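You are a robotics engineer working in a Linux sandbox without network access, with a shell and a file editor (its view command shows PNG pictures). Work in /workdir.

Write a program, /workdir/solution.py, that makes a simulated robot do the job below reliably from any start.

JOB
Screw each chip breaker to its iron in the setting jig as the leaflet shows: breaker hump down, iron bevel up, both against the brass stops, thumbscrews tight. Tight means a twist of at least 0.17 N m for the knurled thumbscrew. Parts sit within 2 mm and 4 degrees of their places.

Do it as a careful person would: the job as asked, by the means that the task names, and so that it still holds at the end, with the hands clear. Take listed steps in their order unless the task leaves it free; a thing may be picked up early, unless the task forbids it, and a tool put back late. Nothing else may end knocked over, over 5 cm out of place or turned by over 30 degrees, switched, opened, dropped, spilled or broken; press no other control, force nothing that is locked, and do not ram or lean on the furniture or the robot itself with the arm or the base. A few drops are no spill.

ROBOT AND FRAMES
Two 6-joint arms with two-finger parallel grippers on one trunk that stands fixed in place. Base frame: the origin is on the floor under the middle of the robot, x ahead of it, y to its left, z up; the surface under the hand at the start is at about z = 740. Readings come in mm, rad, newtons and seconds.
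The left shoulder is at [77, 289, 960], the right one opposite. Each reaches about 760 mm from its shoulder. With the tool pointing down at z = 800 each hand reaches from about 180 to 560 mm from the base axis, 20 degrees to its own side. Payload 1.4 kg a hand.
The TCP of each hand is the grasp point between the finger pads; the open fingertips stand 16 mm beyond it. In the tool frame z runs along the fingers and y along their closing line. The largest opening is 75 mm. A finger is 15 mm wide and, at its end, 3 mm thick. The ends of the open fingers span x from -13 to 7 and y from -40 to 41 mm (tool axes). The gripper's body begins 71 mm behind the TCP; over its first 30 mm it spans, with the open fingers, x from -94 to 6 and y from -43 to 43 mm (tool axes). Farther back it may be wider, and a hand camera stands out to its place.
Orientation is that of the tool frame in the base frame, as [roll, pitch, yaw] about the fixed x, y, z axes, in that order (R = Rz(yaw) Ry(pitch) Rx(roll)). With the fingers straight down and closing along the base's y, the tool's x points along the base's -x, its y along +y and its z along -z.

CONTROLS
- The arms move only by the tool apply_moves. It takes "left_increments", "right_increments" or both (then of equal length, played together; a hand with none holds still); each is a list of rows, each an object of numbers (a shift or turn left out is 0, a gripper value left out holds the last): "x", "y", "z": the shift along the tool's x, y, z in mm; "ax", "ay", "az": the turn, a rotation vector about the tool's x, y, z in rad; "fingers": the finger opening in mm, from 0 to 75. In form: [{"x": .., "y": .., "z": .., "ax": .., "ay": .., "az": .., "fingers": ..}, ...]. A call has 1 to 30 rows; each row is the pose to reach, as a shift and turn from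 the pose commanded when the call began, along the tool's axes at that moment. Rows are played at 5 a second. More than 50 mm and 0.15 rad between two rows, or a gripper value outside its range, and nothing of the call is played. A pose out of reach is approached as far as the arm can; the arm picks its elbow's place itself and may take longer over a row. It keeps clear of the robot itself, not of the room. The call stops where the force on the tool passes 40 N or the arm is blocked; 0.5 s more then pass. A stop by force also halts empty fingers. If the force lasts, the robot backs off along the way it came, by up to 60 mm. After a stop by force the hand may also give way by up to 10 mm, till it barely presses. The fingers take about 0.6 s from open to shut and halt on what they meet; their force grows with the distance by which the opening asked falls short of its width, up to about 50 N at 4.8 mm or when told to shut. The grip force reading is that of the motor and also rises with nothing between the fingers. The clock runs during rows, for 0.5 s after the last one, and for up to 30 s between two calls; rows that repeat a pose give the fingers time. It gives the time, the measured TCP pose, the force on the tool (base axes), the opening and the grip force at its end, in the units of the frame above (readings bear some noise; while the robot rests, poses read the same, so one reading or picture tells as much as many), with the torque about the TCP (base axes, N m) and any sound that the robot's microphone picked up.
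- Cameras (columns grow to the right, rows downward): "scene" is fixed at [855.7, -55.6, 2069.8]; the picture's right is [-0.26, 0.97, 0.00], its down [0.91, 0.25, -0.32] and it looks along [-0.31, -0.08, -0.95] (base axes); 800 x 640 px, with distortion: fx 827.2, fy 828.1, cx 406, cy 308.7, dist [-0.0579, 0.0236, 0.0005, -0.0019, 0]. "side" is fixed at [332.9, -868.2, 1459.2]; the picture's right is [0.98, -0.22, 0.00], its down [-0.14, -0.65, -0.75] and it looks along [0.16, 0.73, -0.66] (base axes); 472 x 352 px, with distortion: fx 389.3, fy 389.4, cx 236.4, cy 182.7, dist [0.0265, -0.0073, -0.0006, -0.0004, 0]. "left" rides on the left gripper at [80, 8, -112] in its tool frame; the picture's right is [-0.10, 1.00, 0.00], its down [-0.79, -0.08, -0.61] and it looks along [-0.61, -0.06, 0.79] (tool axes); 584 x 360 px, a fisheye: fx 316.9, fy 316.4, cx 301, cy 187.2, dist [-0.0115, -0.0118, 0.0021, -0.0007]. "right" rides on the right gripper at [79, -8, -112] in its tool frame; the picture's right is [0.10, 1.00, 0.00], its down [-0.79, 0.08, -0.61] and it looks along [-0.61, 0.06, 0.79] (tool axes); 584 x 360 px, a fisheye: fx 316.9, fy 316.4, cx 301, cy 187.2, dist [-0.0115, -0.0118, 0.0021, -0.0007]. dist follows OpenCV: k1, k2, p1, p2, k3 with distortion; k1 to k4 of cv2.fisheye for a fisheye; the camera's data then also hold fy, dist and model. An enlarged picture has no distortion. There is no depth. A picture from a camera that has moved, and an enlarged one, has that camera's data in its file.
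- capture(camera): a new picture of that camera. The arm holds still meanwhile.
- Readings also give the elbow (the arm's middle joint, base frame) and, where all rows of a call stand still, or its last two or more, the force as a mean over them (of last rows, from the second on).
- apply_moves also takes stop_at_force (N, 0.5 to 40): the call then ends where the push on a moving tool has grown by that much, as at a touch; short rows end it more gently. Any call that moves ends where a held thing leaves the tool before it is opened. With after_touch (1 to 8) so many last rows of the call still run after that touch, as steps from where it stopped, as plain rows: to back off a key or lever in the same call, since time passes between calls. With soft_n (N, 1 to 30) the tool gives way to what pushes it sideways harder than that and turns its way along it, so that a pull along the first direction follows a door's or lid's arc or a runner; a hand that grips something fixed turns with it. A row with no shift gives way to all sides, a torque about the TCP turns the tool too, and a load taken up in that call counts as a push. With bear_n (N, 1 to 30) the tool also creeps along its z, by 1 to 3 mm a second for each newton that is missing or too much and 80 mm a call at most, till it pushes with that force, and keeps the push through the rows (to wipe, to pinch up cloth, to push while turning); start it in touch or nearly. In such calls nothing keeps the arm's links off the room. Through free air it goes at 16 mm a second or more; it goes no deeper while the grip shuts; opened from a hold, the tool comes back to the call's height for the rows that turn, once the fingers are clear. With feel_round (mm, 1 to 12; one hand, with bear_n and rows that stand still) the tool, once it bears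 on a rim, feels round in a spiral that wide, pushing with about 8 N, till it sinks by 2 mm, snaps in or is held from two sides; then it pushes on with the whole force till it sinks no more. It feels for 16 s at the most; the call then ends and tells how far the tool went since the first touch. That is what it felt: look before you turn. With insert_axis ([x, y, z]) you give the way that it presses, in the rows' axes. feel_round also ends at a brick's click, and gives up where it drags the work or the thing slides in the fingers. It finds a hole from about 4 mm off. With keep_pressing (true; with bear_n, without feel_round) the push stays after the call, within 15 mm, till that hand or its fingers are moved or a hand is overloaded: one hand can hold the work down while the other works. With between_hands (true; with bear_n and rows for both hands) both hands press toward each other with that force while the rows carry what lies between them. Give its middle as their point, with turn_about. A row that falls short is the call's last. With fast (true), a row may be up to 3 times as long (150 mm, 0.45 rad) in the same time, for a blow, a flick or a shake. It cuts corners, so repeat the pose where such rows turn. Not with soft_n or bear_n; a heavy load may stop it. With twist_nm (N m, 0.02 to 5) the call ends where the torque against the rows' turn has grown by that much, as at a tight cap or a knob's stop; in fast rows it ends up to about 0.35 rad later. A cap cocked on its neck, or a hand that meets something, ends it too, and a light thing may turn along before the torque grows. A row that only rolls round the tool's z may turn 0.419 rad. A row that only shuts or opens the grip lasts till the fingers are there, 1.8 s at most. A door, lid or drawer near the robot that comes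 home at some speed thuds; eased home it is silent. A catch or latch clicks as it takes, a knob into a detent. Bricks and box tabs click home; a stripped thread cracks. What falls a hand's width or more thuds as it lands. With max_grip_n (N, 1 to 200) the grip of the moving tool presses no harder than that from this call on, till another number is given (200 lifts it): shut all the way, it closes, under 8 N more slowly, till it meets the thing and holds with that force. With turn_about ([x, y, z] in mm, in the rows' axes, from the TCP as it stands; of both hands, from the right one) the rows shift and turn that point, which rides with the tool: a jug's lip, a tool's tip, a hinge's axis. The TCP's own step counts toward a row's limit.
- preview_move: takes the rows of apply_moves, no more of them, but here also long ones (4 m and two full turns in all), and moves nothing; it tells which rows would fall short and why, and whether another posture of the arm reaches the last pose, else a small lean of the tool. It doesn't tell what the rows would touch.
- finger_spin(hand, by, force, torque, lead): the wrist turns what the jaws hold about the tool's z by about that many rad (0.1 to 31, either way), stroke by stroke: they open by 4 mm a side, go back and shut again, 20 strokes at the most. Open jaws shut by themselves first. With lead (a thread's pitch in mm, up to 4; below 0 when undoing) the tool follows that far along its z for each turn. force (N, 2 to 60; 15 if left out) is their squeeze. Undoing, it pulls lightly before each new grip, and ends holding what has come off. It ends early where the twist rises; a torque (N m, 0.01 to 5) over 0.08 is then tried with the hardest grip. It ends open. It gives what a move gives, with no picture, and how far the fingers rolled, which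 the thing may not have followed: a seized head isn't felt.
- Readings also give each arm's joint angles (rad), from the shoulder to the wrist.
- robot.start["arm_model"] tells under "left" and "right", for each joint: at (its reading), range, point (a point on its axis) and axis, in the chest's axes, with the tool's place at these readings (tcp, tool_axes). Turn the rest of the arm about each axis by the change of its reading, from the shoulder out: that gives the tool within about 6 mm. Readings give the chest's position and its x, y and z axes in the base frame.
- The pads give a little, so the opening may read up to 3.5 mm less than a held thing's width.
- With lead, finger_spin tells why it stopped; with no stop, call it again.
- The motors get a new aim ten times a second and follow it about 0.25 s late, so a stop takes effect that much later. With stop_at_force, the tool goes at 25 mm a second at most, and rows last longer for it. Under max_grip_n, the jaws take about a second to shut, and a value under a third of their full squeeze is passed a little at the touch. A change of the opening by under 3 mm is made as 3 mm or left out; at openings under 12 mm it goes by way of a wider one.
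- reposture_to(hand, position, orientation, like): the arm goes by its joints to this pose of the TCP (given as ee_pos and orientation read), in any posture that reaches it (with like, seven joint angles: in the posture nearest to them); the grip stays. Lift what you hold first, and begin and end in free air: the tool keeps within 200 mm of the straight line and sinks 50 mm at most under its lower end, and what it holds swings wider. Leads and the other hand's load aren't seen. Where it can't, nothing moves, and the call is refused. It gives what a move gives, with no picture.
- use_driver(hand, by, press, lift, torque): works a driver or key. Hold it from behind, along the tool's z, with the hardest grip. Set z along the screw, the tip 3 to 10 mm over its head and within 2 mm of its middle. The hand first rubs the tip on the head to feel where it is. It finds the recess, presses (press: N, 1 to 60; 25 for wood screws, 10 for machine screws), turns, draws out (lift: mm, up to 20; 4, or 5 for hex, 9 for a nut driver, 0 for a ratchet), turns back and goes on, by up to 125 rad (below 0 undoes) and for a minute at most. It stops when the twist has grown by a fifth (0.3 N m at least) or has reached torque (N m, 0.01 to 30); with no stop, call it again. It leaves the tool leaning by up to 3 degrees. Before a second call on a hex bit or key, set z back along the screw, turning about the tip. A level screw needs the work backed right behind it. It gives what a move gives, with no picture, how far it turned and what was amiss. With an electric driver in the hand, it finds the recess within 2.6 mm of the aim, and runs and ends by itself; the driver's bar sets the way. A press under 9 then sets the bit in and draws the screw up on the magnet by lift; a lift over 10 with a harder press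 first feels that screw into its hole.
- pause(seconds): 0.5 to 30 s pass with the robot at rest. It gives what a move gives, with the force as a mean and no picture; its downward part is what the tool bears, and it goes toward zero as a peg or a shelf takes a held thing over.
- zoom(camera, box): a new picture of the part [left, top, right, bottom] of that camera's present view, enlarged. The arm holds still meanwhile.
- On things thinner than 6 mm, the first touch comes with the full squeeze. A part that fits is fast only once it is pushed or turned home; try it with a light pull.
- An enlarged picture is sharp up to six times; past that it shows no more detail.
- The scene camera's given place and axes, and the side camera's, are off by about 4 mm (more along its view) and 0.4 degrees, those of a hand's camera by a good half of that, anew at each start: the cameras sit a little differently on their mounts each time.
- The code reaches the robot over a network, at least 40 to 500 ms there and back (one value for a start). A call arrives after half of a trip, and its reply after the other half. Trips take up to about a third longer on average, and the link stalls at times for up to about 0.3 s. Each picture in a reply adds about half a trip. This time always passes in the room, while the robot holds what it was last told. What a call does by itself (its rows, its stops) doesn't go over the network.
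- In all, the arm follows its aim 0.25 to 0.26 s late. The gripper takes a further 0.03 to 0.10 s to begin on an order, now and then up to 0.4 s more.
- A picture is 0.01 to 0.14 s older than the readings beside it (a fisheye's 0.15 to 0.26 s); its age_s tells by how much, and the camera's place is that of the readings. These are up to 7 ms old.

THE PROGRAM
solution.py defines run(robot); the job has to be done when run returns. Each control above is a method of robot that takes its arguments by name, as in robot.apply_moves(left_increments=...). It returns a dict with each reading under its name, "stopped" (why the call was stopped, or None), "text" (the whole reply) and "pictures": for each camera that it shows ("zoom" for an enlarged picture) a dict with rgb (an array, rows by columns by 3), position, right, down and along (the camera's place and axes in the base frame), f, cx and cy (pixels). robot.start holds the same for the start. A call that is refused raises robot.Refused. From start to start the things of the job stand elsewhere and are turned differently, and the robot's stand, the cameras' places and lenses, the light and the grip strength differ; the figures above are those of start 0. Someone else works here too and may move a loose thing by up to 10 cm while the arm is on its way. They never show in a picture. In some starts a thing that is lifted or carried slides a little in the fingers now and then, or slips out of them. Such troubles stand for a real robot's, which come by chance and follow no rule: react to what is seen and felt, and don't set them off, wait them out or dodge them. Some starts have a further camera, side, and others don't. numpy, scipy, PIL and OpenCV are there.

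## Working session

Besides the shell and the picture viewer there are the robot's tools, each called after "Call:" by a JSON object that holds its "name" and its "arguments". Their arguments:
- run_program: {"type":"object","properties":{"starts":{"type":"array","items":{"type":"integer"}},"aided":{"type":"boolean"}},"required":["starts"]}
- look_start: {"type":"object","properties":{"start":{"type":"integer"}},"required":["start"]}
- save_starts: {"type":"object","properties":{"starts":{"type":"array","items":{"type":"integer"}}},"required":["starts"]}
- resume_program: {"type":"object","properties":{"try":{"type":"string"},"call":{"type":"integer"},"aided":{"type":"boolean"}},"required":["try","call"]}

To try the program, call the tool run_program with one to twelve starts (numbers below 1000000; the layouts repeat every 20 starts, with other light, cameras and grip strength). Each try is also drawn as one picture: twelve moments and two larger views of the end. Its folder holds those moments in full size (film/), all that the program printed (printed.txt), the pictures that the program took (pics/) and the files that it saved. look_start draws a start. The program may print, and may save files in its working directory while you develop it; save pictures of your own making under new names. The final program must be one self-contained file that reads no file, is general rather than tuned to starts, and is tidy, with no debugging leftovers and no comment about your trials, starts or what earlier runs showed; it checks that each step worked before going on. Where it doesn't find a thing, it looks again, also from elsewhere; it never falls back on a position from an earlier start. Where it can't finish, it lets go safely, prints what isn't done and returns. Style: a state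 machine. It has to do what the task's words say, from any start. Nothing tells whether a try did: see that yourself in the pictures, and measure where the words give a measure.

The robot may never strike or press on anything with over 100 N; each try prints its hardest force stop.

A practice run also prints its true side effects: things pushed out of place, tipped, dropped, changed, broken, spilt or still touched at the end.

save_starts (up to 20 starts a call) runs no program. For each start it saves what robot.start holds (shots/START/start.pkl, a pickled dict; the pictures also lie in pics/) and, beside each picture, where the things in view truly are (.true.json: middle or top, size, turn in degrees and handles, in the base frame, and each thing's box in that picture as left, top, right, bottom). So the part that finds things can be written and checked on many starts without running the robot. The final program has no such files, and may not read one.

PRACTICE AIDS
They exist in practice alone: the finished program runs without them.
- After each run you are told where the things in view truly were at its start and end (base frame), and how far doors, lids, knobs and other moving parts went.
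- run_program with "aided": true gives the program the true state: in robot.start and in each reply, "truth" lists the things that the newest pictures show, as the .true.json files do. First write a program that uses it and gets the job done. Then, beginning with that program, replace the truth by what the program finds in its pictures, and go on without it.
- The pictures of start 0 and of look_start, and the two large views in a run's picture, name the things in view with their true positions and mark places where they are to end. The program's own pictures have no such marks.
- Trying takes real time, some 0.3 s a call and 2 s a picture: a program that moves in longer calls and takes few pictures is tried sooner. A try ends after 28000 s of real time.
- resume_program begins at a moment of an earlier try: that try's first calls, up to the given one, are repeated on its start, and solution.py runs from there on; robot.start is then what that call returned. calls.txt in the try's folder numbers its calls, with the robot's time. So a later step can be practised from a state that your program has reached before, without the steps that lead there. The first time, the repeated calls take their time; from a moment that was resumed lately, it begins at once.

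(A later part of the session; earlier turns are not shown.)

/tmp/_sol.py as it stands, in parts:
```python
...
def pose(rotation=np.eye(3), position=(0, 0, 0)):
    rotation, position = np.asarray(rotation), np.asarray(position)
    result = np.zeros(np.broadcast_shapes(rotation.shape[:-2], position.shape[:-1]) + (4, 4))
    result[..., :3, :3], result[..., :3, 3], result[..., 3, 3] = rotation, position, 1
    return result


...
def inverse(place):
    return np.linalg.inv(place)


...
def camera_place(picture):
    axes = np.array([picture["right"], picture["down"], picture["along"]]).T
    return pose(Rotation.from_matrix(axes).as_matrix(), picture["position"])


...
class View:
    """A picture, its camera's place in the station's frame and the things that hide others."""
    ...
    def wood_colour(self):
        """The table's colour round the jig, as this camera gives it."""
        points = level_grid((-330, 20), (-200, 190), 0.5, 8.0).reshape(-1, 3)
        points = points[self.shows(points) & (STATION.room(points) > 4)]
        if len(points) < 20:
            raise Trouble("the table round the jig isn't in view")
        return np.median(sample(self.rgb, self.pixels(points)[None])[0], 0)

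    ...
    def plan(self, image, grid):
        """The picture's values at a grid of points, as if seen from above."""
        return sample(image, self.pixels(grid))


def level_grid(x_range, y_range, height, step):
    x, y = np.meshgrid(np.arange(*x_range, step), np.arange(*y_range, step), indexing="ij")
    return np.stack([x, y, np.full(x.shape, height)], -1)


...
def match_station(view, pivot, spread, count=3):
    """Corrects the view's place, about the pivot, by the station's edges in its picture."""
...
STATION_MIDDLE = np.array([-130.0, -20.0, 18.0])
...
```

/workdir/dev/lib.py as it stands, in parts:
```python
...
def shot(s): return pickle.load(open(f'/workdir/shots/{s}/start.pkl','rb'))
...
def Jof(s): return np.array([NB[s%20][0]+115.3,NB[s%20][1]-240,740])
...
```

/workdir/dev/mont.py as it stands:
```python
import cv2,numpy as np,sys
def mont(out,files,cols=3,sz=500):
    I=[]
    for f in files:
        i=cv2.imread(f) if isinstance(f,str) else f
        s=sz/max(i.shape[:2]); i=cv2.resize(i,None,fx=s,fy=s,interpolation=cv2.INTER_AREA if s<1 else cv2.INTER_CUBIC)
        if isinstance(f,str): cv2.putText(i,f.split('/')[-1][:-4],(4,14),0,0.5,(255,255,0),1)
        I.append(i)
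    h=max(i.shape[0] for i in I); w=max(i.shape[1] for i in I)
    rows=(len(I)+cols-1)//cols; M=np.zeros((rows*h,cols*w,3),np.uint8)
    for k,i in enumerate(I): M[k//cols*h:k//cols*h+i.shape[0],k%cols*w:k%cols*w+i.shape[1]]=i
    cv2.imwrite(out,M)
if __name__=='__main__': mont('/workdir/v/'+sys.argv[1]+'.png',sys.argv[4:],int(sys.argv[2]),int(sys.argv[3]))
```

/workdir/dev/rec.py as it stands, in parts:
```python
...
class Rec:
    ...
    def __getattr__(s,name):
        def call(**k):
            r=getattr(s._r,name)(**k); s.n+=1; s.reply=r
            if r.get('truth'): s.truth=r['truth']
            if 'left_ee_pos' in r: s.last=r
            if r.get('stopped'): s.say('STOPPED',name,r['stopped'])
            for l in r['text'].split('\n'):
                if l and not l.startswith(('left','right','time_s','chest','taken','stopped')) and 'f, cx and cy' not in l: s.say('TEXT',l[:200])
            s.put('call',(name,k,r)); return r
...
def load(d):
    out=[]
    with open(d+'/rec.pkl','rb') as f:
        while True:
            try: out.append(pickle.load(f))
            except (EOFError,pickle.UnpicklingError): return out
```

View /workdir/v/s.png

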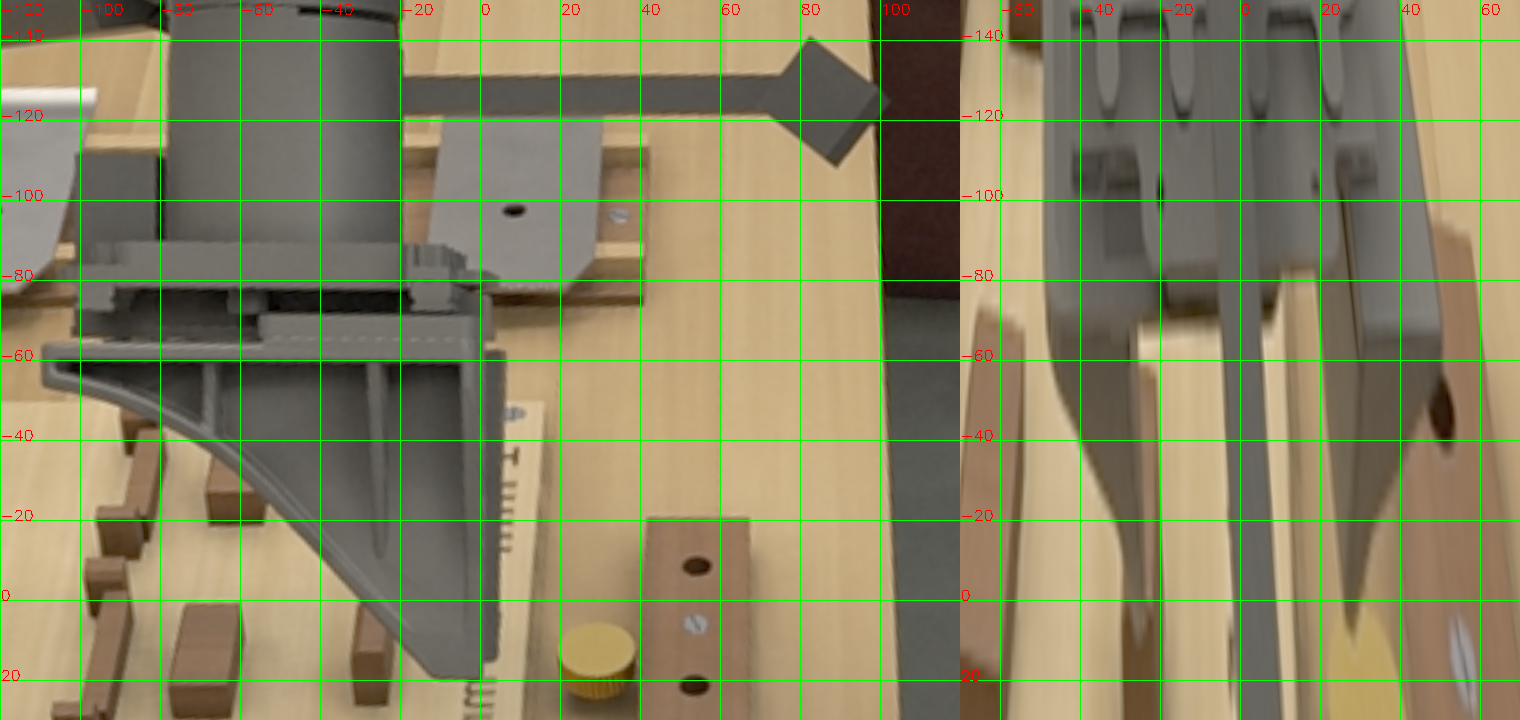

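```bash
cd /workdir; cat runs/*/log.txt | grep TEXT | sed 's/^\[[^]]*\] //' | sed 's/[0-9.]\+/N/g' | sort | uniq -c | sort -rn | head -12 | cut -c1-260; cd dev; cat > t6.py <<'E'
from lib import *
L=load('/workdir/runs/018_start0'); print([d['pic']['rgb'].shape for n,k,d in L if k=='side'][0])
ims=[]
for s in (1,4,5,7,12,15,17,19):
    p=shot(s)['pictures']['scene']; v=View(p,inverse(pose(position=Jof(s)))@camera_place(p)); f=match_station(v,pose(position=STATION_MIDDLE),np.diag([6,6,8,.01,.01,.01])**2); v.wood=v.wood_colour()
    g=level_grid((-380,80),(-420,420),15,2.0)
    rgb=np.uint8(v.plan(v.rgb,g))[...,::-1]; st=v.plan(np.float32(v.steel),g); br=v.plan(np.float32(v.brass),g)
    m=np.uint8(np.clip(np.stack([128+st*3,br*5,0*st],-1),0,255))
    ims+=[rgb,m]; print(s,p['rgb'].shape,f.matched,round(f.share,2),v.wood)
mont('/workdir/v/s.png',ims,4,420)
E
python3 t6.py
```

```text
      1 TEXT stops so far: N, the hardest at N N
(351, 472, 3)
1 (640, 800, 3) 1269 0.67 [184.45 156.38 113.01]
4 (640, 800, 3) 1337 0.7 [169.89 134.69  89.84]
5 (640, 800, 3) 929 0.46 [141.18 118.35  80.47]
7 (640, 800, 3) 1218 0.64 [157.31 121.5   81.73]
12 (640, 800, 3) 1397 0.7 [234.27 185.8  129.16]
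15 (640, 800, 3) 1288 0.62 [161.95 127.89  81.26]
17 (640, 800, 3) 1352 0.71 [149.35 121.59  86.21]
19 (640, 800, 3) 762 0.36 [179.41 145.92  96.83]
```

View /workdir/v/s.png

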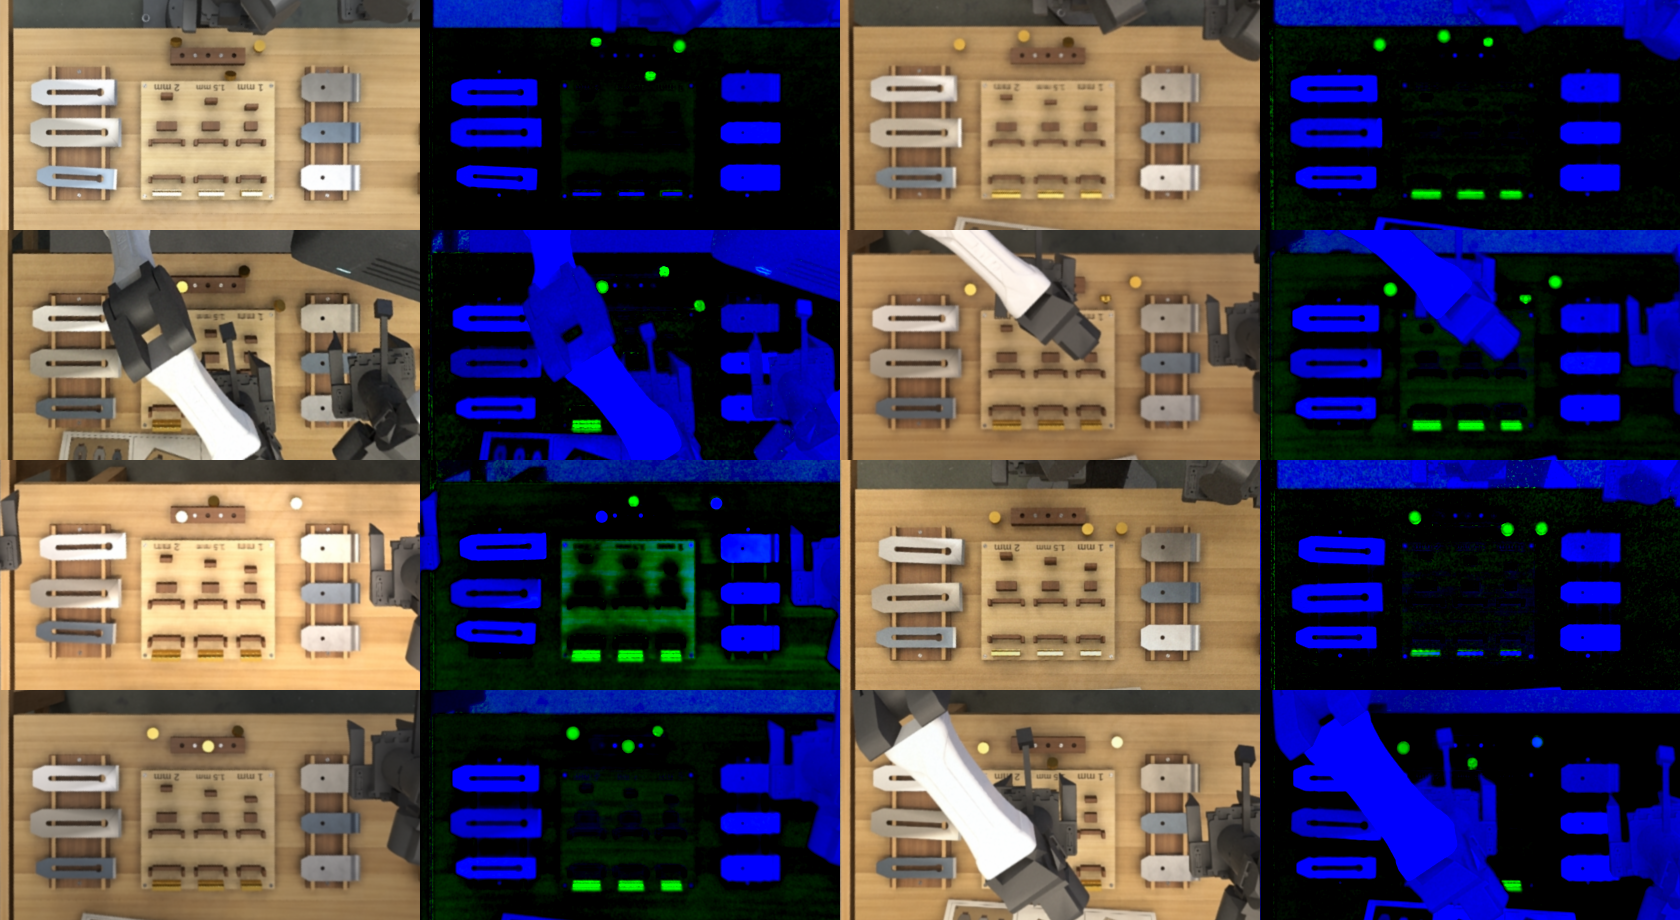

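```bash
cd /workdir/dev; cat > t7.py <<'E'
from lib import *
import re,collections
C=collections.Counter(); ex={}
for d in sorted(glob.glob('/workdir/runs/0*')):
    try: L=load(d)
    except Exception as e: continue
    for n,k,x in L:
        if k=='call':
            for l in x[2]['text'].split('\n'):
                if l and not re.match(r'(left|right)_|time_s|chest|taken',l) and 'f, cx and cy' not in l:
                    key=re.sub(r'-?[\d.]+','N',l)[:110]; C[key]+=1; ex[key]=(l[:330],x[2].get('stopped'),[k for k in x[2] if not k.startswith(('left_','right_'))])
for k,c in C.most_common(14): print(c,ex[k])
E
python3 t7.py; grep -rh "reach\|meet" /workdir/runs/*/printed.txt /workdir/runs/*/calls.txt | cut -c1-330 | head -5
```

```text
499 ("right joints allow a turn about the tool's z of: [2.269, -1.745]", None, ['stopped', 'text', 'time_s', "right joints allow a turn about the tool's z of", 'chest position', 'chest axes', 'truth', 'pictures'])
33 ("left joints allow a turn about the tool's z of: [2.094, -2.269]", None, ['stopped', 'text', 'time_s', "left joints allow a turn about the tool's z of", 'chest position', 'chest axes', 'truth', 'pictures'])
8 ("right hand out of reach, approached as far as the arm can: row 1 (row 1: the arm would meet the robot's body; short by 17.0 mm and 0.0 rad)", None, ['stopped', 'text', 'time_s', 'right hand out of reach, approached as far as the arm can', "right joints allow a turn about the tool's z of", 'chest position', 'chest axes', 'truth', 'pictures'])
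3 ('fingers rolled: 0.0', 'the grip shut on nothing', ['stopped', 'text', 'time_s', 'chest position', 'chest axes', 'fingers rolled', 'strokes', 'truth', 'pictures'])
3 ('strokes: 0', 'the grip shut on nothing', ['stopped', 'text', 'time_s', 'chest position', 'chest axes', 'fingers rolled', 'strokes', 'truth', 'pictures'])
3 ('stopped in row 2 (right hand): the torque grew by the amount asked; the commanded pose is now the measured one', 'stopped in row 2 (right hand): the torque grew by the amount asked; the commanded pose is now the measured one', ['stopped', 'text', 'time_s', "right joints allow a turn about the tool's z of", 'chest position', 'chest axes', 'stopped in row 2 (right hand)', 'truth', 'pictures'])
2 ('stopped: the arm has no room for the strokes', 'the arm has no room for the strokes', ['stopped', 'text', 'time_s', 'chest position', 'chest axes', 'fingers rolled', 'strokes', 'truth', 'pictures'])
1 ('stopped: the grip shut on nothing', 'the grip shut on nothing', ['stopped', 'text', 'time_s', 'chest position', 'chest axes', 'fingers rolled', 'strokes', 'truth', 'pictures'])
1 ('stopped in row 5 (right hand): the held thing left the tool; the commanded pose is now the measured one', 'stopped in row 5 (right hand): the held thing left the tool; the commanded pose is now the measured one', ['stopped', 'text', 'time_s', "right joints allow a turn about the tool's z of", 'chest position', 'chest axes', 'stopped in row 5 (right hand)', 'truth', 'pictures'])
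1 ('stops so far: 1, the hardest at 42 N', 'stopped in row 3 (right hand): the force on the tool passed its limit at 42 N (the readings are from after the stop); the commanded pose is now the measured one', ['stopped', 'text', 'time_s', "right joints allow a turn about the tool's z of", 'chest position', 'chest axes', 'stops so far', 'stopped in row 3 (right hand)', 'truth', 'pictures'])
1 ('stopped in row 3 (right hand): the force on the tool passed its limit at 42 N (the readings are from after the stop); the commanded pose is now the measured one', 'stopped in row 3 (right hand): the force on the tool passed its limit at 42 N (the readings are from after the stop); the commanded pose is now the measured one', ['stopped', 'text', 'time_s', "right joints allow a turn about the tool's z of", 'chest position', 'chest axes', 'stops so far', 'stopped in row 3 (right hand)', 'truth', 'pictures'])
0.42015528678894043 {'stopped': None, 'text': 'right hand would fall short: row 1 (row 1: joint 4 at its end (1 is at the shoulder); short by 358.0 mm and 0.0 rad; no clear posture reaches the last pose from here)', 'right hand would fall short': 'row 1 (row 1: joint 4 at its end (1 is at the shoulder); short by 358.0 mm and 0.0
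    raise Trouble(f"the {self.name} arm can't reach that far")
lib.Trouble: the right arm can't reach that far
```

```bash
cd /workdir/dev; cat > t7.py <<'E'
from lib import *
for d in sorted(glob.glob('/workdir/runs/0*')):
    try: L=load(d)
    except Exception as e: continue
    prev=None
    for n,k,x in L:
        if k=='call' and 'right_ee_pos' in x[2]:
            r=x[2]
            if 'out of reach' in r['text']:
                rows=x[1]['right_increments']; print(d[-10:],n,len(rows),np.array([rows[-1][k] for k in 'xyz']),prev['right_ee_pos'],r['right_ee_pos'],np.array(r['right_orientation']),round(r['time_s']-prev['time_s'],1),r['right hand out of reach, approached as far as the arm can'][:150])
            prev=r
E
python3 t7.py
```

```text
016_start3 12 4 [ 6.71  0.36 24.35] [235.2, -225.1, 804.8] [236.7, -225.4, 791.1] [-3.14  0.33 -3.12] 2.0 row 2 (row 2: the arm would meet the robot's body; short by 11.0 mm and 0.0 rad)
016_start3 14 2 [2.29 0.29 6.52] [236.7, -225.4, 791.1] [236.6, -225.5, 791.1] [-3.14  0.33 -3.12] 1.8 row 1 (row 1: the arm would meet the robot's body; short by 7.0 mm and 0.0 rad)
016_start3 15 2 [2.24 0.34 6.54] [236.6, -225.5, 791.1] [236.6, -225.5, 791.1] [-3.14  0.33 -3.12] 1.1 row 1 (row 1: the arm would meet the robot's body; short by 7.0 mm and 0.0 rad)
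016_start3 16 2 [2.23 0.33 6.54] [236.6, -225.5, 791.1] [236.5, -225.5, 791.0] [-3.14  0.33 -3.12] 1.1 row 1 (row 1: the arm would meet the robot's body; short by 7.0 mm and 0.0 rad)
016_start3 17 10 [ 8.49  0.66 25.39] [236.5, -225.5, 791.0] [236.5, -225.5, 791.0] [-3.14  0.33 -3.12] 1.3 row 2 (row 2: the arm would meet the robot's body; short by 5.0 mm and 0.0 rad)
016_start3 18 2 [ 5.08  0.36 15.24] [236.5, -225.5, 791.0] [236.5, -225.5, 791.0] [-3.14  0.33 -3.12] 1.1 row 1 (row 1: the arm would meet the robot's body; short by 16.0 mm and 0.0 rad)
016_start3 19 2 [ 5.08  0.34 15.24] [236.5, -225.5, 791.0] [236.4, -225.5, 791.0] [-3.14  0.33 -3.12] 1.1 row 1 (row 1: the arm would meet the robot's body; short by 16.0 mm and 0.0 rad)
016_start3 20 2 [ 5.01  0.32 15.26] [236.4, -225.5, 791.0] [236.4, -225.6, 791.0] [-3.14  0.33 -3.12] 1.0 row 1 (row 1: the arm would meet the robot's body; short by 17.0 mm and 0.0 rad)
```

```bash
cd /workdir; ls v | head -50; ls runs/002_start0/pics runs/004_start0/pics | head -40
```

```text
a.png
b.png
s.png
sc0.png
sc1.png
sc2.png
sc3.png
sc4.png
runs/002_start0/pics:
000_left.json
000_left.png
000_right.json
000_right.png
000_scene.json
000_scene.png
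000_side.json
000_side.png
001_zoom.json
001_zoom.png
002_zoom.json
002_zoom.png
003_zoom.json
003_zoom.png
004_zoom.json
004_zoom.png
005_zoom.json
005_zoom.png
006_zoom.json
006_zoom.png
007_zoom.json
007_zoom.png
008_zoom.json
008_zoom.png
009_zoom.json
009_zoom.png
011_zoom.json
011_zoom.png
012_zoom.json
012_zoom.png

runs/004_start0/pics:
000_left.json
000_left.png
000_right.json
000_right.png
000_scene.json
000_scene.png
000_side.json
```

```bash
cd /workdir; python3 - <<'E'
import cv2,glob,sys
sys.path.insert(0,'dev')
from mont import mont
I=[cv2.rotate(cv2.imread(f),cv2.ROTATE_180) for f in sorted(glob.glob('runs/002_start0/pics/00[1-9]_zoom.png'))]
mont('v/s.png',I,5,200)
E
```

```text
(no output)
```

View /workdir/v/s.png

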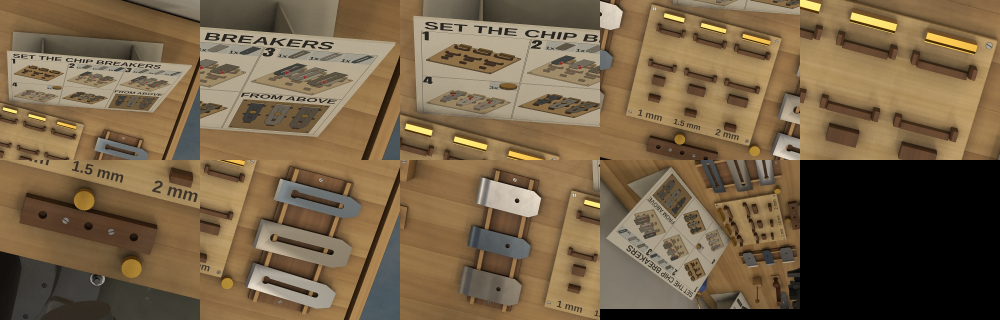

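```bash
cd /workdir; python3 - <<'E'
import cv2,glob,sys
sys.path.insert(0,'dev')
from mont import mont
I=[cv2.rotate(cv2.imread(f'runs/002_start0/pics/00{i}_zoom.png'),cv2.ROTATE_180) for i in (3,2)]
mont('v/s.png',I,2,760)
E
```

```text
(no output)
```

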